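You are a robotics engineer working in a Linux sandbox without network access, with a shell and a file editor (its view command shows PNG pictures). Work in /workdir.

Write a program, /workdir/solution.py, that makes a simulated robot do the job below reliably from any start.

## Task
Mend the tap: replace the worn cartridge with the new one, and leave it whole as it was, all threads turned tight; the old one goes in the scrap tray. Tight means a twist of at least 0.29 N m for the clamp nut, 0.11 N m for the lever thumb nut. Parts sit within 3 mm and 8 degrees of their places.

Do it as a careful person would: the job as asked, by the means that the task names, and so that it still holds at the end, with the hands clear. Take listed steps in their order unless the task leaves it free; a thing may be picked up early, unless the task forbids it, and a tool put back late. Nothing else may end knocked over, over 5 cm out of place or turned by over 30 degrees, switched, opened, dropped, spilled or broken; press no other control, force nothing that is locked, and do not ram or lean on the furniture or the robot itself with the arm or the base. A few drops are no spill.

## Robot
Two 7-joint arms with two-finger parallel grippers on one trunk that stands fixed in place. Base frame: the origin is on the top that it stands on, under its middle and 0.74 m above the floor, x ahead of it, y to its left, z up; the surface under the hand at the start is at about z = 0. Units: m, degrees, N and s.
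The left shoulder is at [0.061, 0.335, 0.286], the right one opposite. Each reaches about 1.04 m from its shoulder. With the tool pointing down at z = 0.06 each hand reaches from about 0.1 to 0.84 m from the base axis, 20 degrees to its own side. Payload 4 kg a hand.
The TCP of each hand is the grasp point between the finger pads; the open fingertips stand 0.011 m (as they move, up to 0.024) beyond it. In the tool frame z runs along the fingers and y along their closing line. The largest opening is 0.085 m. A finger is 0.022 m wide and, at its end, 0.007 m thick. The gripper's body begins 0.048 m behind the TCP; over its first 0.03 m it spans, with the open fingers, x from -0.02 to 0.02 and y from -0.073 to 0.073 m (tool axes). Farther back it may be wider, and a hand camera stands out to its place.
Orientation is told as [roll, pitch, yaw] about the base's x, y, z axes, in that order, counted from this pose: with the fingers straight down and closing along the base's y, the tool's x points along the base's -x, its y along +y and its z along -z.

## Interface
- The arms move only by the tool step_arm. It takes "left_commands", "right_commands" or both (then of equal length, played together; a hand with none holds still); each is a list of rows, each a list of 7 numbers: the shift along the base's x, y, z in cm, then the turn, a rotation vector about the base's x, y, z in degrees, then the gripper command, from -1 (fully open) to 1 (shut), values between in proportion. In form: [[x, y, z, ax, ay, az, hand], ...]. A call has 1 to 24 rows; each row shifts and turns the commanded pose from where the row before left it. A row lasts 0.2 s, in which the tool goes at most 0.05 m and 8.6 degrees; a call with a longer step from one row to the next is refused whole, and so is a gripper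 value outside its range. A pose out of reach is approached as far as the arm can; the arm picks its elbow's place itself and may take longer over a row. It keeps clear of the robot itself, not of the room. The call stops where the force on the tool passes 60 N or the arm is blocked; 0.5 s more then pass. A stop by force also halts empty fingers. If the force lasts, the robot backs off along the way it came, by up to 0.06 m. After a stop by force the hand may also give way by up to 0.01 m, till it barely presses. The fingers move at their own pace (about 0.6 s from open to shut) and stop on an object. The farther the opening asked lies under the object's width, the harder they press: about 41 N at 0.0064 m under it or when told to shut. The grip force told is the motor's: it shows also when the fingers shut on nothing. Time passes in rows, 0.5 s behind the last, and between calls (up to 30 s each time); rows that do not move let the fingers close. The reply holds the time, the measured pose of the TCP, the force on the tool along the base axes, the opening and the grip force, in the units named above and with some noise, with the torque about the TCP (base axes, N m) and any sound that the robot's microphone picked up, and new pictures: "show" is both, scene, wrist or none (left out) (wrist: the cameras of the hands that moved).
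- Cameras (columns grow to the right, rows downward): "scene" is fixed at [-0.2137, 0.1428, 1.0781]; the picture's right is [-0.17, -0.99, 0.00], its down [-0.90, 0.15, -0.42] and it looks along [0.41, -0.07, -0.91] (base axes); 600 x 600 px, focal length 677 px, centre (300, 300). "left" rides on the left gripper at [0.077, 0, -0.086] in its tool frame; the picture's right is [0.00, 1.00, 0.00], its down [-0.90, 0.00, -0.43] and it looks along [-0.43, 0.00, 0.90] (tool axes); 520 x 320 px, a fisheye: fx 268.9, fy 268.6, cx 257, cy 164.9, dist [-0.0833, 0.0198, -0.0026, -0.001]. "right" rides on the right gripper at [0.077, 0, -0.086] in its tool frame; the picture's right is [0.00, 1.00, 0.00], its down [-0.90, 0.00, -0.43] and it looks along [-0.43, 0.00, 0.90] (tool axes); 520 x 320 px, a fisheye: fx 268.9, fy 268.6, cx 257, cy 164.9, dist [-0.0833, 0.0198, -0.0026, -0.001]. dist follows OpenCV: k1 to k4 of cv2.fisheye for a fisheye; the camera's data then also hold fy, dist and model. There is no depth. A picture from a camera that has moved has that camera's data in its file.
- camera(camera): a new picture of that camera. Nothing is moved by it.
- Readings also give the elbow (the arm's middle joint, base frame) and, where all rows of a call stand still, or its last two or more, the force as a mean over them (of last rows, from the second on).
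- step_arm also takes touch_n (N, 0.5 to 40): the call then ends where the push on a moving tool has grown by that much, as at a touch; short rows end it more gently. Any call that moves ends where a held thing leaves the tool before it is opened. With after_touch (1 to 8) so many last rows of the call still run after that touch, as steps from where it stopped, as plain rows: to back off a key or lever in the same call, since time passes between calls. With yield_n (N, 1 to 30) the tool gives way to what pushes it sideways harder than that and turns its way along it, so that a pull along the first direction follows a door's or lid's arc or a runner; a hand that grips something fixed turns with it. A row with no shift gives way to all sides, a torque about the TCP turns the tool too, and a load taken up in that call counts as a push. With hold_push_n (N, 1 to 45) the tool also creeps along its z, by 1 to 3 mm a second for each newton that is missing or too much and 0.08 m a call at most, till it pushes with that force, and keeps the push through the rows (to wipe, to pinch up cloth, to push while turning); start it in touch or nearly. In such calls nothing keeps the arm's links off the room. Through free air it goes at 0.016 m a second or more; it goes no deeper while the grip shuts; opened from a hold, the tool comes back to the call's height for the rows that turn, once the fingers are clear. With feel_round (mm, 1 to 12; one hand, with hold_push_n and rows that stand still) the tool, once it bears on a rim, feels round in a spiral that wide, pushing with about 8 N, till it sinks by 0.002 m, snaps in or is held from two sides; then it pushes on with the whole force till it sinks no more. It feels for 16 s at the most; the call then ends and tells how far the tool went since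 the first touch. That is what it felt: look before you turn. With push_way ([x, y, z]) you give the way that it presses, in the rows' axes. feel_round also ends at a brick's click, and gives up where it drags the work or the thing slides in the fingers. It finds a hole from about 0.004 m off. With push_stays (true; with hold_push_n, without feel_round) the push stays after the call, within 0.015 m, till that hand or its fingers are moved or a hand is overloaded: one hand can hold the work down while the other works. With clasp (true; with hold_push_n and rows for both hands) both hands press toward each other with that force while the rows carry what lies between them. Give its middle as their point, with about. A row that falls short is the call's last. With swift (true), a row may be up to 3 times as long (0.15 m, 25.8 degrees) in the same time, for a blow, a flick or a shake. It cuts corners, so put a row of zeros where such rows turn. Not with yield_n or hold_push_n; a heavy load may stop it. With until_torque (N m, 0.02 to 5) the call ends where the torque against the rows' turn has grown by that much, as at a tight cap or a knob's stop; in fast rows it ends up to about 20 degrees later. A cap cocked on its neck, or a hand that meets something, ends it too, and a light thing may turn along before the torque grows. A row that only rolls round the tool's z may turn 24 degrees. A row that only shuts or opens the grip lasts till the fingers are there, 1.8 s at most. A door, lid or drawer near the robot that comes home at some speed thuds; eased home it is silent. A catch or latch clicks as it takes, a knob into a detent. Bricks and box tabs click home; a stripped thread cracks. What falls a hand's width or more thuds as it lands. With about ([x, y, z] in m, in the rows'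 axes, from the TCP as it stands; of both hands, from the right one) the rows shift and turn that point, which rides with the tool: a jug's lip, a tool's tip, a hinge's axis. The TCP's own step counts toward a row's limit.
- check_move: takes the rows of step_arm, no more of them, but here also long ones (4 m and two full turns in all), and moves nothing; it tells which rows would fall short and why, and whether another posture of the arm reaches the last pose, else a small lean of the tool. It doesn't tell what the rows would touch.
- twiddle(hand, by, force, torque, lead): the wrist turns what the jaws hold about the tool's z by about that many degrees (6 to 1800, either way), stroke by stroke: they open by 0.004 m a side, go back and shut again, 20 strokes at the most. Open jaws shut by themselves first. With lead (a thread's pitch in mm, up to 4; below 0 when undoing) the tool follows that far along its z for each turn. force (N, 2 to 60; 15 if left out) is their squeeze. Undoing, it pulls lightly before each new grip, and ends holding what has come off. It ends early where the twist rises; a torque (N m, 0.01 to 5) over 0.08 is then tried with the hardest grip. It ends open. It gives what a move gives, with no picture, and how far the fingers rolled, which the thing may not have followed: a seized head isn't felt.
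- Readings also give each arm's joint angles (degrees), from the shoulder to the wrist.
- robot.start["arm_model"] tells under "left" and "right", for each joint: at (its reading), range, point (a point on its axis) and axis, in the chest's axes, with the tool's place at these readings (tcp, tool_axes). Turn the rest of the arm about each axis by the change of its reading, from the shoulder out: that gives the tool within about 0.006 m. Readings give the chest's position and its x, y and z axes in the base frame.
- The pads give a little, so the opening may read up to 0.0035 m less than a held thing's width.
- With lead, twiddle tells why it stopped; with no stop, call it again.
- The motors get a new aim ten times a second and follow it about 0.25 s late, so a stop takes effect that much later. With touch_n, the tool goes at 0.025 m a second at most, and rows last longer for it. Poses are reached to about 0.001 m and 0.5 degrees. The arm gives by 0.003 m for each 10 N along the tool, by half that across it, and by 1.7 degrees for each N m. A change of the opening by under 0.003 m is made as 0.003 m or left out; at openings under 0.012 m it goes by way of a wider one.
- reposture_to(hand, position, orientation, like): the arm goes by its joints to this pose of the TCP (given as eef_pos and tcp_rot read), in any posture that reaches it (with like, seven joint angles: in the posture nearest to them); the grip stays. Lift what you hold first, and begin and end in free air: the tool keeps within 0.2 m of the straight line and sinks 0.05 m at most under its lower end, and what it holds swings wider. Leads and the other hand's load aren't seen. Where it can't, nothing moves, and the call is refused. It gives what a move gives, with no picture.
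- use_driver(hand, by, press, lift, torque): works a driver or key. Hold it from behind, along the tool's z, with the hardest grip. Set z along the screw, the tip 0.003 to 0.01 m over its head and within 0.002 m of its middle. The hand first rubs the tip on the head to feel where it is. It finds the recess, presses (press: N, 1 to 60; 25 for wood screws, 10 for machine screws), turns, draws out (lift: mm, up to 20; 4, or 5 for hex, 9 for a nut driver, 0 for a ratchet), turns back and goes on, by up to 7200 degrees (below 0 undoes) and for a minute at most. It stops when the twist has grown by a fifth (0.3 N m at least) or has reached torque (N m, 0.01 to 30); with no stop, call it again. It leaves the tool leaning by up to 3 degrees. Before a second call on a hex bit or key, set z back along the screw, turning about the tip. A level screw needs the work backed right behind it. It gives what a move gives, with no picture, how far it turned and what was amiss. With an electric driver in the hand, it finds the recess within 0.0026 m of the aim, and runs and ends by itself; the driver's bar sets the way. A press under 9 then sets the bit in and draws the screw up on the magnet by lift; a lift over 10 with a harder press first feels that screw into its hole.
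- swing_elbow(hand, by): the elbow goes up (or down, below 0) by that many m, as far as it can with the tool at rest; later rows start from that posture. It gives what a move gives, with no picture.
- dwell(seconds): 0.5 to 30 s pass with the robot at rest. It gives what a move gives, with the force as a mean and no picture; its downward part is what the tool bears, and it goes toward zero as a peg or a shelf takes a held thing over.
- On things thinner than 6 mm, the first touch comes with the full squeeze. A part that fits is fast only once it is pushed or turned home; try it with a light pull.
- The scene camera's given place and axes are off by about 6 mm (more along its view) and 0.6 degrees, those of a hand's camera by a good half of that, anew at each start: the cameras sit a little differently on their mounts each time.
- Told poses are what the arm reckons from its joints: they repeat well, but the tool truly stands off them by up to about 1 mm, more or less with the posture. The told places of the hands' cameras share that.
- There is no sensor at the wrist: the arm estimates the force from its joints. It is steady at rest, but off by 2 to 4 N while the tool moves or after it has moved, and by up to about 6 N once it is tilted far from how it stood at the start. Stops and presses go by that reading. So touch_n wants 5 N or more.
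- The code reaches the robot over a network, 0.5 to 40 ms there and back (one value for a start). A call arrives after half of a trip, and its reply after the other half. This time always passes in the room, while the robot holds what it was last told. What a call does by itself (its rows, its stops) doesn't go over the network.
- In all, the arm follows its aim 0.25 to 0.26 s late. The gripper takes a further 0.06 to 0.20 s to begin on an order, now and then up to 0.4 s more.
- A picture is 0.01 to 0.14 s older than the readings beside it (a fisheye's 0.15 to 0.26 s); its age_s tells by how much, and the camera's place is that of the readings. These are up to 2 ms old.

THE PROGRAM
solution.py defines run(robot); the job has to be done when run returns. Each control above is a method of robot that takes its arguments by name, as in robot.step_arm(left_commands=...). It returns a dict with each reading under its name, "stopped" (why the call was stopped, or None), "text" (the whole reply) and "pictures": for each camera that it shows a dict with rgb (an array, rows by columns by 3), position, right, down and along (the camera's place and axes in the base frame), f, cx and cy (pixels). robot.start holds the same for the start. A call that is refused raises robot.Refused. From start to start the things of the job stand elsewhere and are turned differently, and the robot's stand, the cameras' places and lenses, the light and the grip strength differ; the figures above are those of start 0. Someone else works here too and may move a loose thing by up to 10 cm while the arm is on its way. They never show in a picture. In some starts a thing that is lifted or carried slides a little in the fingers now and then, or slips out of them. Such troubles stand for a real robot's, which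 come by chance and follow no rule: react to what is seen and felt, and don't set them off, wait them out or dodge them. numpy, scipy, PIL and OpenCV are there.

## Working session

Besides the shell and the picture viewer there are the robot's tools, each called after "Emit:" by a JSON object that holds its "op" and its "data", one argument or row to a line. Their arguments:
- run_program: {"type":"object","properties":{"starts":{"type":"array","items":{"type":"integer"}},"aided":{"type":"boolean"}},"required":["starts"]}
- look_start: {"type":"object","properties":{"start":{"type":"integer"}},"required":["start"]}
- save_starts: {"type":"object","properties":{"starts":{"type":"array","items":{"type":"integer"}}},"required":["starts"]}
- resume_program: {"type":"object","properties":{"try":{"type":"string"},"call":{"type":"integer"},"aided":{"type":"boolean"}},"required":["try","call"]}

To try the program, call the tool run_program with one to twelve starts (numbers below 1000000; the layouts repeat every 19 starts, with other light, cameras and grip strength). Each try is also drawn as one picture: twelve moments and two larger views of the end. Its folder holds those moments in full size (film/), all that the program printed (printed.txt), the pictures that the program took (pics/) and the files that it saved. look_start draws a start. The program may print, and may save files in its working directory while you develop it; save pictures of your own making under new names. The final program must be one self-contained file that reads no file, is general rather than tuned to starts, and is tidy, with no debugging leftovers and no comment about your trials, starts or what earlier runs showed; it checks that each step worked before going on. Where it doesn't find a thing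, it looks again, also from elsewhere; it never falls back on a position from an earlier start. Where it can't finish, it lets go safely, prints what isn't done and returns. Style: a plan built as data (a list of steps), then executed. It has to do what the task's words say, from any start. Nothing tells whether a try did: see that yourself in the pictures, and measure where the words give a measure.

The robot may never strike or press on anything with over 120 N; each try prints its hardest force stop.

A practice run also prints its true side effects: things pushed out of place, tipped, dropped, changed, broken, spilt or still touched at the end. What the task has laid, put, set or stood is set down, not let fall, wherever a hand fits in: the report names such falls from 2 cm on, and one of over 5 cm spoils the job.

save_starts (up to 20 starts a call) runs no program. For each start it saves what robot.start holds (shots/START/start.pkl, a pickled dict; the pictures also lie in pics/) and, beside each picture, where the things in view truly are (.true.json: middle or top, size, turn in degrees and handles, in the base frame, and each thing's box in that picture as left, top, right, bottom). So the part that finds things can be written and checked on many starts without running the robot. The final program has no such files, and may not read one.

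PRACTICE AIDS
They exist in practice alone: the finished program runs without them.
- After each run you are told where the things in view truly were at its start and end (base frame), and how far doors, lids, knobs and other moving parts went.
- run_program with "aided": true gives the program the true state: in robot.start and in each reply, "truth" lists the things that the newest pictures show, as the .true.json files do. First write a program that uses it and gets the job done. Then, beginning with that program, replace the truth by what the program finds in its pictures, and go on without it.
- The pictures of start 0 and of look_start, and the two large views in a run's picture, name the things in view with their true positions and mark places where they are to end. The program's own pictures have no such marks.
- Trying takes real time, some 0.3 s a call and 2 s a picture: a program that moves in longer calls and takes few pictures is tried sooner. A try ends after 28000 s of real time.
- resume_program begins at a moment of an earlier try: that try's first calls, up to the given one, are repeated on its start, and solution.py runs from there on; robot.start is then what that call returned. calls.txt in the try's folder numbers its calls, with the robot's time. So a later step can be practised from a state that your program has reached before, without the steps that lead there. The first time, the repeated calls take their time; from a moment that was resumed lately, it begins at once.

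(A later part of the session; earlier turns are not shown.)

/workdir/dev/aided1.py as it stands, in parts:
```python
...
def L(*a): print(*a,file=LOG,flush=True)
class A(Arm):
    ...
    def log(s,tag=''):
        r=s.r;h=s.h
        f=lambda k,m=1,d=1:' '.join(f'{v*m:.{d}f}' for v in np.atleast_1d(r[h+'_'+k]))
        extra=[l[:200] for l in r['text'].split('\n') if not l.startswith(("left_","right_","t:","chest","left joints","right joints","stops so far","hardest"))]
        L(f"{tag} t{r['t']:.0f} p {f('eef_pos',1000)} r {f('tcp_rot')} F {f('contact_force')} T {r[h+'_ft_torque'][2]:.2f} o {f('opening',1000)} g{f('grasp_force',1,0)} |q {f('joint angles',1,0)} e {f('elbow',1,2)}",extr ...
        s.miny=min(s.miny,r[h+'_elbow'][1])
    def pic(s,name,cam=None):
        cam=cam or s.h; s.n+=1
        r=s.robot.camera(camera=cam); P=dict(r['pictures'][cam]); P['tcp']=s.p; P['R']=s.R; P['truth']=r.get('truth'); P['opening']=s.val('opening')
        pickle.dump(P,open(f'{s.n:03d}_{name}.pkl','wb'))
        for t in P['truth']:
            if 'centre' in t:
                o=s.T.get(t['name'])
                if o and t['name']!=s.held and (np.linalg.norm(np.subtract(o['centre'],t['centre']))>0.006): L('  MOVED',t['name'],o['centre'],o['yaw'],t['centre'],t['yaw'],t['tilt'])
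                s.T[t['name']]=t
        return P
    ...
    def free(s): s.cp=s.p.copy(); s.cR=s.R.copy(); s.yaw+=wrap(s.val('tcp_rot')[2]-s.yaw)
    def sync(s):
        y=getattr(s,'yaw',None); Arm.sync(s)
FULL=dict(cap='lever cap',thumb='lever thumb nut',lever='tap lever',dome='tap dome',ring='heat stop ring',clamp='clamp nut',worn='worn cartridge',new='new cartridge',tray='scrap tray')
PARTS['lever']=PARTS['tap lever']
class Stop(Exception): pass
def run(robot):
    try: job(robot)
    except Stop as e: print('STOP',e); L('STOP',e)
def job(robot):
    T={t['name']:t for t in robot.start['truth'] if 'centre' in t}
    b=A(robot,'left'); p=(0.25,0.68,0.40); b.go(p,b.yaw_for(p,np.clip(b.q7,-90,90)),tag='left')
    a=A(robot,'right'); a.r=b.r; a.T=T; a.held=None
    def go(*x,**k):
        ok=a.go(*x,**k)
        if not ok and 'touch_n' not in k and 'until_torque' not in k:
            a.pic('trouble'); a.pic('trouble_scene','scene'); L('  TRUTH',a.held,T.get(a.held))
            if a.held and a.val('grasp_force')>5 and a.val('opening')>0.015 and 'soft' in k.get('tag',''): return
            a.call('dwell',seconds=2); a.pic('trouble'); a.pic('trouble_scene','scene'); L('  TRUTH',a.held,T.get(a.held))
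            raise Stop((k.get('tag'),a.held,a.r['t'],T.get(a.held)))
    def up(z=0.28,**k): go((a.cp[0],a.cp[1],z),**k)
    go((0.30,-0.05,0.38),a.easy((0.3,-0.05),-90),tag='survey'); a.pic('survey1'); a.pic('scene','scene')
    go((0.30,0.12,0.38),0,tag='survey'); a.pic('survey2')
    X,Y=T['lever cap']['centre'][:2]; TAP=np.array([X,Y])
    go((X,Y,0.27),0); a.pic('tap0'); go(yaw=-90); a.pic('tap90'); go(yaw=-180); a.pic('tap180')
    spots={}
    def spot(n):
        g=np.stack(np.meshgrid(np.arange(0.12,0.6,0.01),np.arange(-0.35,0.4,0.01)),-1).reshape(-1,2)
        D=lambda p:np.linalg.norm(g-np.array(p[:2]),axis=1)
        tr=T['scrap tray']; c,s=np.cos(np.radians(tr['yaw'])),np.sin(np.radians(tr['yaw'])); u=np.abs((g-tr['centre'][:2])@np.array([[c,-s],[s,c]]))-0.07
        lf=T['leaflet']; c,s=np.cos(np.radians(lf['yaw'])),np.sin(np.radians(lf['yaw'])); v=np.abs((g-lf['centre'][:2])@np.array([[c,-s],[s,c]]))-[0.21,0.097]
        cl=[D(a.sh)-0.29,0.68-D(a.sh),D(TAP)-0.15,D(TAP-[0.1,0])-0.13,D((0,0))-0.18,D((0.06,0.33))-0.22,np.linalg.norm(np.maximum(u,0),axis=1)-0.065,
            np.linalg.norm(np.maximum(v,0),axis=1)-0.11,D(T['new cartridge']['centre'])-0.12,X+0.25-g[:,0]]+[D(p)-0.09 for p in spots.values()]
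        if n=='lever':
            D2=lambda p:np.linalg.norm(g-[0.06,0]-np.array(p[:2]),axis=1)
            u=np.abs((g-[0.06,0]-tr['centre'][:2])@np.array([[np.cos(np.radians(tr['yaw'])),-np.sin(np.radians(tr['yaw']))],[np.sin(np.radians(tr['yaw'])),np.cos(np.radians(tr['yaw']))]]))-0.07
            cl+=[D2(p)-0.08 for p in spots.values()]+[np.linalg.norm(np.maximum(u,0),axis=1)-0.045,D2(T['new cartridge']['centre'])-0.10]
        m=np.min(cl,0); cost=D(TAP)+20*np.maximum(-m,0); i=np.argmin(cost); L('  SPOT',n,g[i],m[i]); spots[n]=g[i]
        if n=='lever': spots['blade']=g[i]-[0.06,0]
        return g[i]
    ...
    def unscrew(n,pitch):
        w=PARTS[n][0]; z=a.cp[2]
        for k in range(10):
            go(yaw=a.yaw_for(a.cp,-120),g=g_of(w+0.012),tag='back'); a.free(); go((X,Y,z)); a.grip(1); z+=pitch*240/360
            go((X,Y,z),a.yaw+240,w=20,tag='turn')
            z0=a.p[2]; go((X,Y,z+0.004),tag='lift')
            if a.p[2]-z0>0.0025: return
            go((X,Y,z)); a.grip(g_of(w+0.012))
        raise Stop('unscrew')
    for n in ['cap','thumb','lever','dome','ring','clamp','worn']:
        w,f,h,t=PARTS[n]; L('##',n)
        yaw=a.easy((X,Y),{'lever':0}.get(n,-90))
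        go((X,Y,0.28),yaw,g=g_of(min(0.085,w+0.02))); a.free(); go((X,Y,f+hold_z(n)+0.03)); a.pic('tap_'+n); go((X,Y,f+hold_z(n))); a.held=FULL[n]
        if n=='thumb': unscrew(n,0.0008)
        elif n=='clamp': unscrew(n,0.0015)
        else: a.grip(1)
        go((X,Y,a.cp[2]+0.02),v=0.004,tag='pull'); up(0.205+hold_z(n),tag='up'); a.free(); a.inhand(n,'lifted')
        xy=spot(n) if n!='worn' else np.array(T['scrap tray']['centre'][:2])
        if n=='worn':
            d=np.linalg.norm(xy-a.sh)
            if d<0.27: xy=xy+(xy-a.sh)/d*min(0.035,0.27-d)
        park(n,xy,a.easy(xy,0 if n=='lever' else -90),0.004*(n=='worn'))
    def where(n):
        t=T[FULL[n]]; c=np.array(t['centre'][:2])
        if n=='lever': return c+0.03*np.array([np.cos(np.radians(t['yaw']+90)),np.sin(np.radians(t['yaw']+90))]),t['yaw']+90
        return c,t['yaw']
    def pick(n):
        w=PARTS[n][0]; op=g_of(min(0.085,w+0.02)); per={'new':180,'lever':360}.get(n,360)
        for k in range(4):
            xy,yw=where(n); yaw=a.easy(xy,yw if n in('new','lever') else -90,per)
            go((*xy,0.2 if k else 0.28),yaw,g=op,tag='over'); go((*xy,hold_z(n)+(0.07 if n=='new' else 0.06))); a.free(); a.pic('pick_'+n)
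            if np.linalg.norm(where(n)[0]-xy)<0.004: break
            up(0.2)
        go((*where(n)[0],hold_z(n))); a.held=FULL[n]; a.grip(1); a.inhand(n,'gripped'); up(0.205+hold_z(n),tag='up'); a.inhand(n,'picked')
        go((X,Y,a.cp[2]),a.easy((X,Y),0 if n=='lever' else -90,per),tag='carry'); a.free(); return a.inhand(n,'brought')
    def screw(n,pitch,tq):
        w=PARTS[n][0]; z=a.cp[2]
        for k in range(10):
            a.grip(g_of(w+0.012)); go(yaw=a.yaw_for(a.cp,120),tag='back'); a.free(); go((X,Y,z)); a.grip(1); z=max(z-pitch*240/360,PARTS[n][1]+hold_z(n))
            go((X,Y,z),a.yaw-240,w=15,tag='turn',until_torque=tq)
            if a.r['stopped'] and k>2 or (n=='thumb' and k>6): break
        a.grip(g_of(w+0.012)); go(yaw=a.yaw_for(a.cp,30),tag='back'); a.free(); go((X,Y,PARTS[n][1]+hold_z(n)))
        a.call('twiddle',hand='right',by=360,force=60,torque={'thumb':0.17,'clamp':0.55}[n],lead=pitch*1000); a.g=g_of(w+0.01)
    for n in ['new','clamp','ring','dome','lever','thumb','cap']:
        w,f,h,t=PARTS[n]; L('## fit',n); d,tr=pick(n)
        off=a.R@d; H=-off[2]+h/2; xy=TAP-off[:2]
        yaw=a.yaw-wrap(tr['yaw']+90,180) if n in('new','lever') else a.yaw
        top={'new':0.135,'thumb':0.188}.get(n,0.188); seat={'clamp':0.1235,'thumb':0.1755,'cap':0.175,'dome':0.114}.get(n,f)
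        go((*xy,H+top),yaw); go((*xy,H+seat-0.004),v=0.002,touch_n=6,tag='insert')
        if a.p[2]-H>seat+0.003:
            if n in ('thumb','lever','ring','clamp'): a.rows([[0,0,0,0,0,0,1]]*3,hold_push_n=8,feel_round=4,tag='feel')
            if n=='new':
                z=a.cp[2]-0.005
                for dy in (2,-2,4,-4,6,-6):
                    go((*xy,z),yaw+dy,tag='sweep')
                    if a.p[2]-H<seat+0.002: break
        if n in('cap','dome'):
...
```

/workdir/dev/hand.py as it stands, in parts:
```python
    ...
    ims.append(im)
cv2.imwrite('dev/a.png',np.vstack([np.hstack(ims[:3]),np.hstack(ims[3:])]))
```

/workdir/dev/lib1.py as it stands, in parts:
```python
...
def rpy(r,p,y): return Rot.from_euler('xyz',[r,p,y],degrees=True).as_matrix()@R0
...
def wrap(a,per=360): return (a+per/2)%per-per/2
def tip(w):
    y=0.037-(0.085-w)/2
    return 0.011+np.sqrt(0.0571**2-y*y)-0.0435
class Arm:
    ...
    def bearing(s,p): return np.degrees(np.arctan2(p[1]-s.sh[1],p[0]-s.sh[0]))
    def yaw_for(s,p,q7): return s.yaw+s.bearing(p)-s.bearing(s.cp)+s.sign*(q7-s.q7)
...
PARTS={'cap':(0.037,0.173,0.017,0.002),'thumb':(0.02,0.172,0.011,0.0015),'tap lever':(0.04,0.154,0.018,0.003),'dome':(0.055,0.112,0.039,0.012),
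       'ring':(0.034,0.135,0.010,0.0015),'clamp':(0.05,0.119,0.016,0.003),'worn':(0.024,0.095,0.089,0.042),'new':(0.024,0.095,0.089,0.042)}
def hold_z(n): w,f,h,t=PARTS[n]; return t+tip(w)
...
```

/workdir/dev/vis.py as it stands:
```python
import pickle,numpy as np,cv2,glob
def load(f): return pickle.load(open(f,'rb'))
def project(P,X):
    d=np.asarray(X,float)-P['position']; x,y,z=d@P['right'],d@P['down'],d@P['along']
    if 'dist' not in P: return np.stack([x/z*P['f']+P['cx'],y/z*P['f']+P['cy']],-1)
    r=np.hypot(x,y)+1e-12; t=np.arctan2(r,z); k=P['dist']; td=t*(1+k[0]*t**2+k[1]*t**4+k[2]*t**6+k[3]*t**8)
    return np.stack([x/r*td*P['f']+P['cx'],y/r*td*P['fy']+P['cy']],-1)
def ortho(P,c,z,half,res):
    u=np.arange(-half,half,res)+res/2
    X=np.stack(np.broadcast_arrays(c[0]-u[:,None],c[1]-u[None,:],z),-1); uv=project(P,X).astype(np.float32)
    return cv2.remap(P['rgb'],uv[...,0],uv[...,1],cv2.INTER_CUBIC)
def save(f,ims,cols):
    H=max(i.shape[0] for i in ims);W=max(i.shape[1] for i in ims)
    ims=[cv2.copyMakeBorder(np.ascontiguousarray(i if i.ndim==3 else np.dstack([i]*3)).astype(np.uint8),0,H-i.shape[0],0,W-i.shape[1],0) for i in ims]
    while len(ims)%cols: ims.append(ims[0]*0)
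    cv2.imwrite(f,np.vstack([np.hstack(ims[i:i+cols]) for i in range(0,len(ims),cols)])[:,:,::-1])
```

```bash
cd /workdir; python - <<'E'
s=open('dev/aided1.py').read()
s=s.replace("""    def sync(s):
        y=getattr(s,'yaw',None); Arm.sync(s)
""","""    def sync(s):
        Arm.sync(s)
        if s.h=='right': m=s.q7-180+s.bearing(s.cp); s.yaw=m+wrap(s.yaw-m)
    def easy(s,p,yaw,per=360,q7=-30):
        m=q7-180+s.bearing(p); return m+wrap(yaw-m,per)
def clearance(p,yaw,w,obs):
    H=[(x,sg*(w/2+0.0035),-tip(w),0.006) for x in(-0.006,0.006) for sg in(-1,1)]+[(x,sg*(w/2+0.018),0.012,0.011) for x in(-0.008,0.008) for sg in(-1,1)]+[(x,sg*(0.048+0.13*w),0.03,0.014) for x in(-0.006,0.006) for sg in(-1,1)]
    H+=[(0,0,0.075,0.045),(0.082,0,0.075,0.022),(0.055,0,0.09,0.012),(0.055,0.025,0.135,0.025),(0.055,-0.025,0.135,0.025)]
    R=rpy(0,0,yaw); m=1
    for x,y,h,r in H:
        q=(np.array(p)+R@[x,y,-h])
        for a,b,rr,top in obs:
            a=np.array(a);b=np.array(b); t=np.clip((q[:2]-a)@(b-a)/max((b-a)@(b-a),1e-9),0,1)
            m=min(m,max(np.linalg.norm(q[:2]-a-t*(b-a))-r-rr,q[2]-top))
    return m
""")
s=s.replace("        if not ok and 'touch_n' not in k","        if not ok and not a.held and 'left the tool' in a.r['text']: return go(*x,**k)\n        if not ok and 'touch_n' not in k")
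s=s.replace("go((X,Y,0.27),0); a.pic('tap0'); go(yaw=-90); a.pic('tap90'); go(yaw=-180); a.pic('tap180')","go((X,Y,0.27),-90); a.pic('tap90'); go(yaw=-180); a.pic('tap180'); go(yaw=-265); a.pic('tap265')")
s=s.replace("go((0.30,0.12,0.38),0,tag='survey')","go((0.25,0.12,0.38),-180,tag='survey')")
s=s.replace("go(yaw=a.yaw_for(a.cp,-120),g","go(yaw=-265,g").replace("z+=pitch*240/360","z+=pitch*190/360").replace("a.yaw+240","-75")
s=s.replace("for k in range(10):\n            go(yaw","for k in range(14):\n            go(yaw").replace("for k in range(10):\n            a.grip","for k in range(14):\n            a.grip")
s=s.replace("go(yaw=a.yaw_for(a.cp,120),tag='back')","go(yaw=-75,tag='back')").replace("z-pitch*240/360","z-pitch*190/360").replace("a.yaw-240","-265").replace("go(yaw=a.yaw_for(a.cp,30),tag='back')","go(yaw=-120,tag='back')")
s=s.replace("(n=='thumb' and k>6)","(n=='thumb' and k>8)").replace("a.r['stopped'] and k>2","a.r['stopped'] and k>3")
s=s.replace("yaw=a.easy((X,Y),{'lever':0}.get(n,-90))","yaw={'lever':-180}.get(n,-90)").replace("a.easy(xy,0 if n=='lever' else -90),0.004","a.easy(xy,-180 if n=='lever' else -90),0.004")
s=s.replace("xy,yw=where(n); yaw=a.easy(xy,yw if n in('new','lever') else -90,per)","""xy,yw=where(n); yaw=a.easy(xy,yw+180 if n=='lever' else -90,per)
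            if n=='new':
                obs=[(TAP,TAP,0.03,0.19),(TAP,TAP-[0.098,0],0.018,0.1),((0,0),(-0.08,0),0.055,0.3),((0.06,0.33),(0.06,0.33),0.08,0.5)]
                ys=a.easy(xy,0,1e-6,0)+np.arange(-140,100,10); cl=np.array([clearance((*xy,hold_z(n)),y,0.044,obs) for y in ys])
                i=np.argmax(np.minimum(cl,0.03)-np.abs(ys-ys[11])*1e-4); yaw=ys[i]; L('  YAW',yaw,cl[i])""")
s=s.replace("a.easy((X,Y),0 if n=='lever' else -90,per),tag='carry')","{'lever':-180,'new':-170+wrap(a.yaw-90-yw+170,180)}.get(n,-90),tag='carry')")
s=s.replace("go((*xy,H+top),yaw); go(","go((*xy,H+top),yaw); go((*xy,H+min(top,seat+0.012)),v=0.004,touch_n=6,tag='insert') ; go(")
s=s.replace("        ok=a.go(*x,**k)\n","        ok=a.go(*x,**k)\n")
open('dev/aided1.py','w').write(s)
E
cat dev/lib1.py dev/aided1.py > solution.py; python -c "import ast;ast.parse(open('solution.py').read())"
```

```text
(no output)
```

Emit:
{"op": "run_program", "data": {
  "starts": [0,9,4,1],
  "aided": true
}}

```text
start 0: the program ran to its end; ended at 606 s after 422 calls; force stops 0; side effects: none; picture: runs/024_start0/film.png
truly, at the start (base frame, m): new cartridge middle [0.097, 0.1, 0.044], turned -7.0 degrees; tap lever middle [0.195, 0.13, 0.163], turned -90.0 degrees; tap dome middle [0.225, 0.13, 0.131], turned -90.0 degrees; lever cap middle [0.225, 0.13, 0.181], turned -90.0 degrees; scrap tray top [0.273, -0.185, 0.004], turned -116.0 degrees; leaflet middle [0.498, 0.252, 0.133], turned -87.0 degrees; masking tape middle [0.53, 0.73, 0.013], turned -90.0 degrees
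truly, at the end (base frame, m): new cartridge middle [0.225, 0.13, 0.139], turned -90.0 degrees; tap lever middle [0.195, 0.131, 0.163], turned -90.0 degrees; tap dome middle [0.225, 0.13, 0.131], turned -90.0 degrees; lever cap middle [0.225, 0.13, 0.181], turned -90.0 degrees; worn cartridge middle [0.284, -0.176, 0.048], turned -89.0 degrees; scrap tray top [0.273, -0.185, 0.004], turned -116.0 degrees; leaflet middle [0.498, 0.252, 0.133], turned -87.0 degrees
done 606 elbow margin 0.08

start 9: the program ran to its end; ended at 29 s after 26 calls; force stops 0; side effects: none; picture: runs/024_start9/film.png
truly, at the start (base frame, m): new cartridge middle [0.141, 0.085, 0.044], turned 65.0 degrees; tap lever middle [0.145, 0.23, 0.163], turned -90.0 degrees; tap dome middle [0.175, 0.23, 0.131], turned -90.0 degrees; lever cap middle [0.175, 0.23, 0.181], turned -90.0 degrees; scrap tray top [0.195, -0.069, 0.004], turned 141.0 degrees; leaflet middle [0.432, 0.245, 0.133], turned -86.0 degrees; scrap tray middle [0.195, -0.069, 0.018], turned 141.0 degrees; masking tape middle [0.48, 0.83, 0.013], turned -90.0 degrees
truly, at the end (base frame, m): new cartridge middle [0.141, 0.085, 0.044], turned 65.0 degrees; tap lever middle [0.145, 0.23, 0.163], turned -90.0 degrees; tap dome middle [0.175, 0.23, 0.131], turned -90.0 degrees; lever thumb nut middle [0.175, 0.23, 0.177], turned -90.0 degrees; lever cap middle [0.214, 0.082, 0.009], turned -119.0 degrees; scrap tray top [0.193, -0.071, 0.004], turned 141.0 degrees; scrap tray middle [0.193, -0.071, 0.018], turned 141.0 degrees; leaflet middle [0.432, 0.245, 0.133], turned -86.0 degrees
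STOP ('carry', 'lever cap', 29.2, {'name': 'lever cap', 'centre': [0.214, 0.082, 0.009], 'size': [0.037, 0.037, 0.017], 'yaw': -119.0, 'tilt': 180, 'foot_top_z': [0.0, 0.017]})

start 4: the program ran to its end; ended at 441 s after 308 calls; force stops 0; side effects: none; picture: runs/024_start4/film.png
truly, at the start (base frame, m): new cartridge middle [0.125, 0.233, 0.044], turned 169.0 degrees; tap lever middle [0.195, 0.13, 0.163], turned -90.0 degrees; tap dome middle [0.225, 0.13, 0.131], turned -90.0 degrees; lever cap middle [0.225, 0.13, 0.181], turned -90.0 degrees; scrap tray top [0.158, -0.054, 0.004], turned -69.0 degrees; leaflet middle [0.517, 0.119, 0.133], turned -90.0 degrees; scrap tray middle [0.158, -0.054, 0.018], turned -69.0 degrees
truly, at the end (base frame, m): new cartridge middle [0.224, 0.13, 0.139], turned -90.0 degrees; tap lever middle [0.291, -0.139, 0.009], turned -90.0 degrees; clamp nut middle [0.225, 0.13, 0.127], turned -49.0 degrees; tap dome middle [0.391, -0.2, 0.019], turned -90.0 degrees; lever thumb nut middle [0.301, 0.26, 0.006], turned -34.0 degrees; lever cap middle [0.3, 0.0, 0.009], turned -90.0 degrees; worn cartridge middle [0.158, -0.054, 0.048], turned -90.0 degrees; scrap tray top [0.158, -0.054, 0.004], turned -69.0 degrees; leaflet middle [0.517, 0.119, 0.133], turned -90.0 degrees
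STOP (None, 'heat stop ring', 440.5, {'name': 'heat stop ring', 'centre': [0.321, -0.275, 0.017], 'size': [0.034, 0.034, 0.01], 'yaw': -126.0, 'tilt': 90, 'foot_top_z': [-0.004, 0.038]})

start 1: the program ran to its end; ended at 187 s after 155 calls; force stops 0; side effects: none; picture: runs/024_start1/film.png
truly, at the start (base frame, m): new cartridge middle [0.126, 0.127, 0.044], turned -168.0 degrees; tap lever middle [0.245, 0.18, 0.163], turned -90.0 degrees; tap dome middle [0.275, 0.18, 0.131], turned -90.0 degrees; lever cap middle [0.275, 0.18, 0.181], turned -90.0 degrees; scrap tray top [0.173, -0.164, 0.004], turned -74.0 degrees; leaflet middle [0.521, 0.163, 0.133], turned -86.0 degrees; scrap tray middle [0.173, -0.164, 0.018], turned -74.0 degrees
truly, at the end (base frame, m): new cartridge middle [0.126, 0.127, 0.044], turned -168.0 degrees; heat stop ring middle [0.29, 0.322, 0.005], turned -90.0 degrees; tap lever middle [0.291, -0.049, 0.009], turned -91.0 degrees; clamp nut middle [0.275, 0.18, 0.127], turned -90.0 degrees; tap dome middle [0.31, -0.14, 0.019], turned -90.0 degrees; lever thumb nut middle [0.18, 0.021, 0.006], turned -29.0 degrees; lever cap middle [0.27, 0.03, 0.009], turned -90.0 degrees; worn cartridge middle [0.275, 0.18, 0.139], turned -90.0 degrees; scrap tray top [0.173, -0.164, 0.004], turned -74.0 degrees; leaflet middle [0.521, 0.163, 0.133], turned -86.0 degrees
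STOP (None, None, 187.3, None)
```

```bash
cd /workdir; for s in 9 4 1; do echo == $s; grep -E "INHAND|MOVED|SPOT|STOP|heard|##|YAW" runs/024_start$s/log.txt | cut -c1-200 | awk '{printf "%s;", $0} /##/ {print ""}' | sed 's/  INHAND//g; s/tilt/t/g; s/open 0.0/o/g'; echo; tail -12 runs/024_start$s/log.txt | cut -c1-420; done
```

```text
== 9
## cap;
pull t24 p 174.9 229.5 218.3 r 0.0 -0.1 -90.1 F -0.5 1.1 -2.1 T 0.13 o 36.9 g47 |q 96 42 36 66 -24 78 28 e 0.04 -0.04 0.59 ['heard: pop']; cap lifted [-0.4  0.1 16.9] yaw 0 t 0 o369;  SPOT cap [ 0.37 -0.08] -0.00011658503769317041;carry t27 p 297.0 36.1 230.2 r -0.2 0.1 -90.1 F -0.2 1.7 -1.2 T 0.02 o 0.0 g36 |q 85 24 40 96 -17 66 50 e 0.08 -0.15 0.67 ['heard: thud', 'stopped in row 7 (right hand): the held thing left the tool; ;STOP ('carry', 'lever cap', 29.2, {'name': 'lever cap', 'centre': [0.214, 0.082, 0.009], 'size': [0.037, 0.037, 0.017], 'yaw': -119.0, 't': 180, 'foot_top_z': [0.0, 0.017]});
go t21 p 174.4 229.4 228.7 r -0.1 -0.1 -90.1 F -0.7 2.0 -0.2 T 0.19 o 57.3 g0 |q 95 42 36 65 -23 80 27 e 0.04 -0.05 0.60 
go t22 p 175.8 230.1 198.3 r -0.1 -0.1 -90.1 F 0.6 0.7 -2.5 T 0.06 o 57.3 g0 |q 95 43 35 68 -24 75 28 e 0.04 -0.04 0.59 
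grip t23 p 175.0 230.0 198.1 r -0.1 -0.1 -90.1 F -0.1 0.2 -2.0 T 0.20 o 36.9 g47 |q 95 43 34 68 -24 75 28 e 0.04 -0.04 0.59 
pull t24 p 174.9 229.5 218.3 r 0.0 -0.1 -90.1 F -0.5 1.1 -2.1 T 0.13 o 36.9 g47 |q 96 42 36 66 -24 78 28 e 0.04 -0.04 0.59 ['heard: pop']
up t25 p 174.9 229.4 229.9 r -0.1 -0.1 -90.1 F 0.2 1.3 -2.6 T 0.08 o 36.9 g47 |q 96 42 36 65 -23 80 27 e 0.04 -0.05 0.60 
  INHAND cap lifted [-0.4  0.1 16.9] yaw 0 tilt 0 open 0.0369
  SPOT cap [ 0.37 -0.08] -0.00011658503769317041
carry t27 p 297.0 36.1 230.2 r -0.2 0.1 -90.1 F -0.2 1.7 -1.2 T 0.02 o 0.0 g36 |q 85 24 40 96 -17 66 50 e 0.08 -0.15 0.67 ['heard: thud', 'stopped in row 7 (right hand): the held thing left the tool; the commanded pose is now the measured one']
  TRUTH lever cap {'name': 'lever cap', 'centre': [0.279, 0.091, 0.018], 'size': [0.037, 0.037, 0.017], 'yaw': 16.0, 'tilt': 134, 'foot_top_z': [-0.004, 0.041]}
dwell t29 p 297.1 36.1 230.1 r -0.2 0.1 -90.1 F -0.4 2.1 -0.9 T -0.02 o 0.0 g36 |q 85 24 40 96 -17 66 50 e 0.08 -0.15 0.67 
  TRUTH lever cap {'name': 'lever cap', 'centre': [0.214, 0.082, 0.009], 'size': [0.037, 0.037, 0.017], 'yaw': -119.0, 'tilt': 180, 'foot_top_z': [0.0, 0.017]}
STOP ('carry', 'lever cap', 29.2, {'name': 'lever cap', 'centre': [0.214, 0.082, 0.009], 'size': [0.037, 0.037, 0.017], 'yaw': -119.0, 'tilt': 180, 'foot_top_z': [0.0, 0.017]})
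== 4
## cap;
pull t25 p 225.2 129.7 218.6 r -0.3 0.1 -89.9 F 0.2 -1.4 -2.1 T -0.16 o 36.7 g43 |q 94 32 38 86 -21 69 38 e 0.05 -0.11 0.64 ['heard: pop']; cap lifted [ 1.   0.1 16.3] yaw 0 t 0 o367;  SPOT cap [3.00000000e-01 3.33066907e-16] 8.331019803614614e-05; cap carried [ 0.5  0.4 16.5] yaw 0 t 0 o367; cap low [ 0.1  0.  16.9] yaw 0 t 0 o367;## thumb;
 thumb lifted [-1.   0.6 20.2] yaw 56 t 0 o199;  SPOT thumb [0.3  0.26] 8.331019803689554e-05; thumb carried [-0.2  0.5 20.7] yaw 56 t 1 o199; thumb low [-0.3  0.7 20.3] yaw 56 t 1 o199;## lever;
 lever lifted [ 0.5  0.4 18.1] yaw 90 t 2 o4;  SPOT lever [ 0.32 -0.14] 0.0013597772986276846; lever carried [ 0.5  0.2 18.3] yaw 90 t 3 o4; lever low [ 0.5 -0.6 18.2] yaw 90 t 3 o4;## dome;
pull t160 p 225.2 130.5 164.5 r -0.2 0.1 -90.0 F -1.0 -1.0 -2.6 T -0.03 o 54.8 g44 |q 34 51 -69 89 49 74 -20 e 0.33 -0.15 0.55 ['heard: pop']; dome lifted [ 0.1  0.4 12.2] yaw 0 t 0 o548;  SPOT dome [ 0.39 -0.2 ] 0.002195444572928959; dome carried [ 0.3  0.7 12.3] yaw 0 t 0 o548; dome low [ 0.4 -0.4 13. ] yaw 0 t 0 o548;## ring;
 ring lifted [-0.2  0.6 20.5] yaw 0 t 0 o34;  SPOT ring [ 0.35 -0.29] 0.0027456233660891893; ring carried [ 0.3  0.1 19.7] yaw 0 t 1 o34; ring low [-0.4  0.1 19.7] yaw 0 t 1 o34;## clamp;
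 clamp lifted [-0.1  0.4 15.7] yaw 47 t 0 o496;  SPOT clamp [ 0.47 -0.25] 0.004339811320566128; clamp carried [-0.6  0.2 15.4] yaw 46 t 0 o496; clamp low [-0.   0.  15.8] yaw 46 t 0 o496;## worn;
 worn lifted [ 0.2  0.2 21.6] yaw 0 t 0 o24; worn carried [ 0.4  0.1 21.4] yaw 0 t 0 o24; worn low [ 0.2 -0.  21.1] yaw 0 t 0 o24;## fit new;
  YAW -196.585807 -0.008235279300638068; new gripped [ 0.5  0.4 22.5] yaw 5 t 0 o24; new picked [ 0.5 -0.2 22. ] yaw 5 t 0 o24; new brought [ 0.1  0.2 22.1] yaw 5 t 0 o24;## fit clamp;
 clamp gripped [ 1.4 -0.4 16.2] yaw 46 t 0 o496; clamp picked [ 1.4  0.2 16.2] yaw 46 t 0 o496; clamp brought [ 1.5  0.3 16. ] yaw 46 t 0 o496;## fit ring;
 ring gripped [ 15.  -25.4   8.8] yaw -31 t 88 o; ring picked [ 14.6 -31.2 213.7] yaw -36 t 90 o; ring brought [-403.6   95.8  213.2] yaw -36 t 90 o;STOP (None, 'heat stop ring', 440.5, {'name': 'heat stop ring', 'centre': [0.321, -0.275, 0.017], 'size': [0.034, 0.034, 0.01], 'yaw': -126.0, 't': 90, 'foot_top_z': [-0.004, 0.038]});
go t428 p 349.8 -290.8 29.1 r -0.6 0.3 -90.0 F -0.5 0.0 8.7 T -0.01 o 54.8 g3 |q -1 32 -10 134 20 15 62 e 0.28 -0.34 0.64 
grip t430 p 350.4 -291.0 25.7 r -0.1 0.2 -90.0 F -2.0 -1.0 -3.2 T 0.09 o 0.0 g34 |q 0 33 -9 135 21 14 62 e 0.29 -0.33 0.64 
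  INHAND ring gripped [ 15.  -25.4   8.8] yaw -31 tilt 88 open 0.0
up t431 p 350.7 -290.0 230.9 r 0.4 0.1 -90.0 F -0.5 -1.9 -2.2 T -0.08 o 0.0 g34 |q -16 4 -25 118 2 58 80 e 0.09 -0.34 0.71 
  INHAND ring picked [ 14.6 -31.2 213.7] yaw -36 tilt 90 open 0.0
carry t435 p 225.2 128.4 230.6 r 0.2 0.1 -90.1 F 1.2 -2.6 -2.2 T -0.08 o 0.0 g34 |q 48 32 -36 84 20 70 3 e 0.21 -0.17 0.64 
  INHAND ring brought [-403.6   95.8  213.2] yaw -36 tilt 90 open 0.0
go t438 p 182.3 308.4 308.6 r 0.2 0.1 -90.0 F 1.1 -1.7 -1.5 T -0.02 o 0.0 g34 |q 76 58 -29 14 26 109 7 e 0.15 0.01 0.51 ['right hand out of reach, approached as far as the arm can: row 6 (row 6: the arm would meet the other arm; short by 0.027 m and 0.0 degrees)']
  TRUTH heat stop ring {'name': 'heat stop ring', 'centre': [0.321, -0.275, 0.017], 'size': [0.034, 0.034, 0.01], 'yaw': -126.0, 'tilt': 90, 'foot_top_z': [-0.004, 0.038]}
dwell t440 p 182.4 308.3 308.3 r 0.2 0.1 -90.1 F 1.1 -1.7 -1.6 T -0.03 o 0.0 g34 |q 76 58 -29 14 26 109 7 e 0.15 0.01 0.51 
  TRUTH heat stop ring {'name': 'heat stop ring', 'centre': [0.321, -0.275, 0.017], 'size': [0.034, 0.034, 0.01], 'yaw': -126.0, 'tilt': 90, 'foot_top_z': [-0.004, 0.038]}
STOP (None, 'heat stop ring', 440.5, {'name': 'heat stop ring', 'centre': [0.321, -0.275, 0.017], 'size': [0.034, 0.034, 0.01], 'yaw': -126.0, 'tilt': 90, 'foot_top_z': [-0.004, 0.038]})
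== 1
## cap;
pull t26 p 274.9 179.7 218.1 r 0.0 0.1 -90.2 F -1.2 0.5 -0.3 T -0.04 o 36.8 g48 |q 92 43 51 72 -33 79 46 e 0.06 -0.04 0.59 ['heard: pop']; cap lifted [-0.5 -0.5 17.2] yaw 0 t 0 o368;  SPOT cap [0.27 0.03] 8.331019803597961e-05; cap carried [ 0.1 -0.4 16.9] yaw 0 t 0 o368; cap low [ 0.3 -0.  16.9] yaw 0 t 0 o368;## thumb;
 thumb lifted [ 1.6 -0.1 20.8] yaw 62 t 0 o2;  SPOT thumb [0.18 0.02] -0.0001459220551927598; thumb carried [ 0.6  0.  20.7] yaw 61 t 1 o2; thumb low [ 1.  -0.8 21.1] yaw 61 t 1 o2;## lever;
 lever lifted [-1.1 -1.2 16.6] yaw 90 t 2 o4;  SPOT lever [ 0.32 -0.05] 0.0006225774829855674; lever carried [-0.8 -1.  17.3] yaw 89 t 2 o4; lever low [-0.3 -0.5 16.8] yaw 89 t 2 o4;## dome;
pull t157 p 275.3 180.0 164.3 r 0.1 -0.1 -90.1 F -1.2 0.4 1.6 T -0.01 o 54.8 g48 |q 41 51 -55 74 42 75 -6 e 0.31 -0.12 0.55 ['heard: pop']; dome lifted [-0.1 -1.  12.5] yaw 0 t 0 o548;  SPOT dome [ 0.31 -0.14] 0.0005538513813742457; dome carried [ 0.1 -0.  12.2] yaw 0 t 0 o548; dome low [ 0.6 -0.3 12.8] yaw 0 t 1 o548;## ring;
 ring lifted [ 1.5 -0.7 20. ] yaw 0 t 0 o34;  SPOT ring [0.29 0.32] -0.009492567037528543; ring carried [ 1.  -0.6 19.5] yaw 0 t 0 o34; ring low [ 1.5 -0.7 19.5] yaw 0 t 1 o34;STOP (None, None, 187.3, None);
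carry t177 p 289.5 319.9 229.5 r 0.2 0.2 -90.0 F -0.8 1.6 0.3 T 0.05 o 34.0 g48 |q 68 68 -48 8 46 106 16 e 0.21 0.03 0.45 
  INHAND ring carried [ 1.  -0.6 19.5] yaw 0 tilt 0 open 0.034
down t179 p 290.6 320.4 37.5 r 0.2 0.4 -90.0 F -0.4 0.2 2.2 T 0.00 o 34.0 g48 |q 58 74 -48 39 47 78 3 e 0.28 0.01 0.41 
  INHAND ring low [ 1.5 -0.7 19.5] yaw 0 tilt 1 open 0.034
touch t181 p 290.2 320.3 24.6 r -0.1 -0.1 -90.0 F -0.5 1.4 2.2 T 0.05 o 34.0 g48 |q 59 75 -47 39 47 78 3 e 0.28 0.01 0.40 ["stopped in row 10 (right hand): the force on the tool changed by as much as was asked; the commanded pose now lies on the row's line, as far along as the tool got"]
grip t182 p 290.2 320.2 24.3 r -0.1 -0.1 -90.0 F -0.6 1.6 1.5 T 0.05 o 48.8 g0 |q 59 75 -47 39 47 78 3 e 0.28 0.01 0.40 
go t183 p 289.0 320.5 100.4 r -0.1 0.0 -89.9 F -0.4 0.4 1.3 T -0.04 o 48.8 g0 |q 60 70 -48 34 44 85 6 e 0.26 0.01 0.43 
go t185 p 289.1 318.1 243.1 r 0.1 0.4 -90.0 F -0.8 -0.5 1.3 T -0.05 o 48.8 g0 |q 70 69 -44 1 43 110 19 e 0.20 0.04 0.44 ['right hand out of reach, approached as far as the arm can: row 5 (row 5: joint 4 at its end (1 is at the shoulder); short by 0.037 m and 0.0 degrees)']
  TRUTH None None
dwell t187 p 289.1 318.1 242.6 r 0.1 0.4 -89.9 F -0.5 -0.7 1.3 T -0.09 o 48.8 g0 |q 70 69 -44 1 43 110 19 e 0.20 0.04 0.44 
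  TRUTH None None
STOP (None, None, 187.3, None)
```

```bash
cd /workdir; grep -A8 "## fit ring" runs/024_start4/log.txt | cut -c1-300; cat > dev/show.py <<'E'
import sys; sys.path.insert(0,'dev')
from vis import *
import os
cols,sc=int(sys.argv[1]),float(sys.argv[2]); ims=[]
for f in sys.argv[3:]:
    P=load(f); im=cv2.resize(P['rgb'],None,fx=sc,fy=sc,interpolation=cv2.INTER_CUBIC).copy()
    cv2.putText(im,f.split('/')[1][9:]+':'+os.path.basename(f)[:-4],(3,14),0,0.5,(255,255,0),1); ims.append(im)
save('dev/a.png',ims,cols)
E
python - <<'E'
import sys; sys.path.insert(0,'dev')
from vis import *
for f in sorted(glob.glob('runs/024_start4/*.pkl')):
    P=load(f); t=[x for x in P['truth'] if 'ring' in x['name']]
    if t: print(f[-25:],t[0]['centre'],t[0]['yaw'],t[0]['tilt'])
E
python dev/show.py 3 1 runs/024_start4/*parked_ring* runs/024_start4/*pick_clamp* runs/024_start4/*pick_ring* runs/024_start4/*gripped_ring* runs/024_start9/*trouble.pkl
```

```text
## fit ring
over t426 p 350.7 -290.8 279.6 r 0.2 -0.3 -90.0 F -1.6 0.5 -1.6 T 0.01 o 54.0 g0 |q -14 1 -21 111 1 68 82 e 0.06 -0.34 0.71 
go t427 p 350.2 -289.4 83.9 r 0.0 -0.3 -90.0 F 0.1 0.0 -1.3 T -0.01 o 54.0 g0 |q -5 23 -16 132 15 27 66 e 0.22 -0.35 0.67 
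go t428 p 349.8 -290.8 29.1 r -0.6 0.3 -90.0 F -0.5 0.0 8.7 T -0.01 o 54.8 g3 |q -1 32 -10 134 20 15 62 e 0.28 -0.34 0.64 
grip t430 p 350.4 -291.0 25.7 r -0.1 0.2 -90.0 F -2.0 -1.0 -3.2 T 0.09 o 0.0 g34 |q 0 33 -9 135 21 14 62 e 0.29 -0.33 0.64 
  INHAND ring gripped [ 15.  -25.4   8.8] yaw -31 tilt 88 open 0.0
up t431 p 350.7 -290.0 230.9 r 0.4 0.1 -90.0 F -0.5 -1.9 -2.2 T -0.08 o 0.0 g34 |q -16 4 -25 118 2 58 80 e 0.09 -0.34 0.71 
  INHAND ring picked [ 14.6 -31.2 213.7] yaw -36 tilt 90 open 0.0
carry t435 p 225.2 128.4 230.6 r 0.2 0.1 -90.1 F 1.2 -2.6 -2.2 T -0.08 o 0.0 g34 |q 48 32 -36 84 20 70 3 e 0.21 -0.17 0.64 
tart4/023_lifted_dome.pkl [0.225, 0.13, 0.14] -90.0 0
4_start4/027_tap_ring.pkl [0.225, 0.13, 0.14] -90.0 0
tart4/028_lifted_ring.pkl [0.225, 0.13, 0.209] -90.0 0
art4/029_carried_ring.pkl [0.35, -0.29, 0.21] -90.0 1
4_start4/030_low_ring.pkl [0.349, -0.29, 0.017] -90.0 1
tart4/031_parked_ring.pkl [0.351, -0.29, 0.005] -90.0 0
art4/033_lifted_clamp.pkl [0.351, -0.29, 0.005] -90.0 0
rt4/034_carried_clamp.pkl [0.351, -0.29, 0.005] -90.0 0
_start4/035_low_clamp.pkl [0.351, -0.29, 0.005] -90.0 0
art4/036_parked_clamp.pkl [0.351, -0.29, 0.005] -90.0 0
art4/039_carried_worn.pkl [0.351, -0.29, 0.005] -90.0 0
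start4/044_picked_new.pkl [0.351, -0.29, 0.005] -90.0 0
start4/047_pick_clamp.pkl [0.351, -0.29, 0.005] -90.0 0
rt4/048_gripped_clamp.pkl [0.351, -0.29, 0.005] -90.0 0
art4/049_picked_clamp.pkl [0.351, -0.29, 0.005] -90.0 0
rt4/050_brought_clamp.pkl [0.351, -0.29, 0.005] -90.0 0
art4/051_fitted_clamp.pkl [0.351, -0.29, 0.005] -90.0 0
_start4/052_pick_ring.pkl [0.351, -0.29, 0.005] -90.0 0
art4/053_gripped_ring.pkl [0.325, -0.276, 0.017] -121.0 88
tart4/054_picked_ring.pkl [0.321, -0.275, 0.017] -126.0 90
```

View /workdir/dev/a.png

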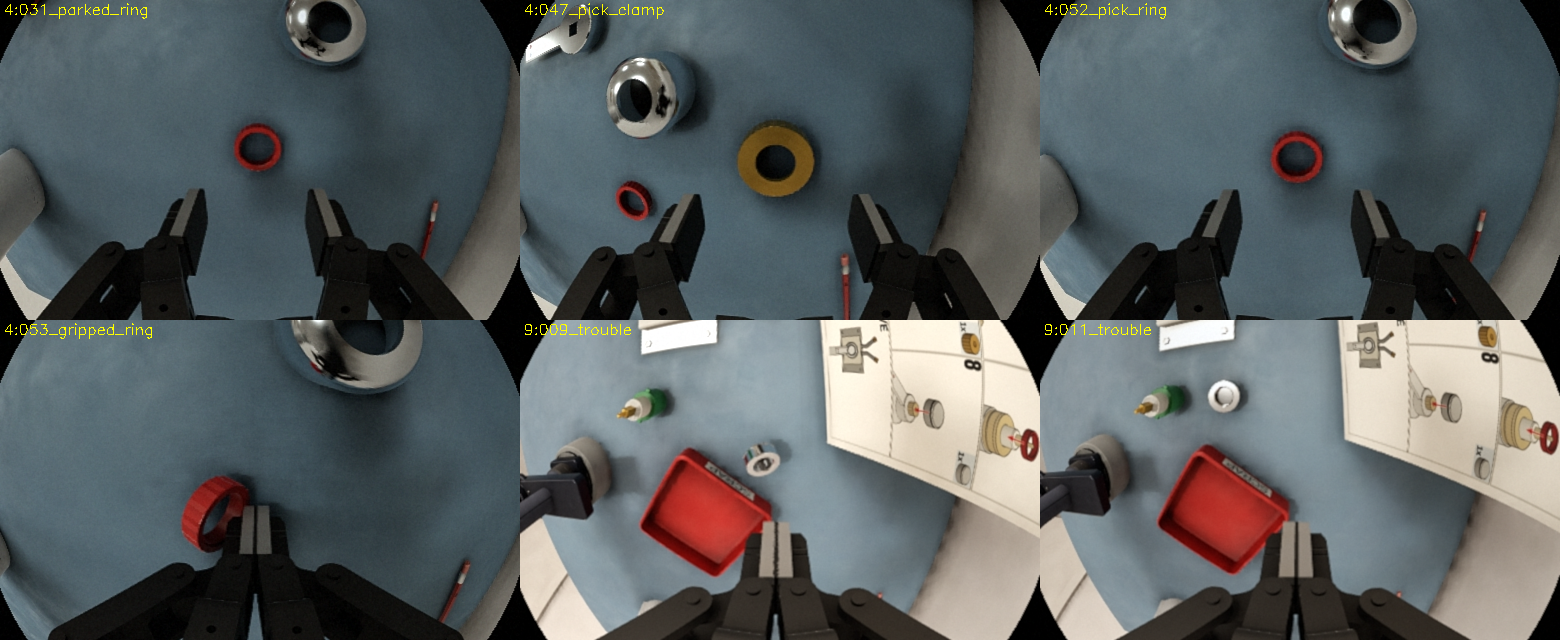

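```bash
cd /workdir; python - <<'E'
s=open('dev/aided1.py').read()
s=s.replace("0.68-D(a.sh)","0.63-D(a.sh)")
s=s.replace("""            if np.linalg.norm(where(n)[0]-xy)<0.004: break
""","""            if np.linalg.norm(where(n)[0]-xy)<0.004:
                go((*xy,PARTS[n][2]*(n!='new')+0.063*(n=='new')+0.006+tip(w+0.02))); a.pic('near_'+n)
                if np.linalg.norm(where(n)[0]-xy)<0.004:
                    go((*xy,hold_z(n)),v=0.004,touch_n=6); a.pic('at_'+n)
                    if np.linalg.norm(where(n)[0]-xy)<0.004: break
""")
s=s.replace("go((*where(n)[0],hold_z(n))); a.held","a.held")
s=s.replace("if o and t['name']!=s.held and","if o and t['name']!=s.held and not name.startswith(('parked','fitted')) and").replace("L('  MOVED',t['name']","L('  MOVED',name,t['name']")
open('dev/aided1.py','w').write(s)
E
cat dev/lib1.py dev/aided1.py > solution.py; cat > dev/sum.sh <<'E'
for d in runs/$1_*; do echo; echo "== $d $(cat $d/printed.txt | tail -1 | cut -c1-200)"; python - $d <<'P'
import sys,re,numpy as np
last={}
for l in open(sys.argv[1]+'/log.txt'):
    if 'MOVED' in l or 'thud' in l or 'left the tool' in l or 'out of reach' in l or 'crack' in l or 'blocked' in l: print(l.strip()[:330])
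    m=re.match(r'\s+INHAND (\w+) (\w+) \[(.*?)\] yaw (\S+) tilt (\S+)',l)
    if m:
        v=np.array([float(x) for x in m[3].split()]+[float(m[4]),float(m[5])])
        if m[2] not in('lifted','gripped') and m[1] in last:
            d=v-last[m[1]]; d[3]=(d[3]+180)%360-180
            if np.abs(d[:3]).max()>1.7 or np.abs(d[3:]).max()>2: print('SLIDE',m[1],m[2],last[m[1]],v)
        last[m[1]]=v
P
done
E
```

```text
(no output)
```

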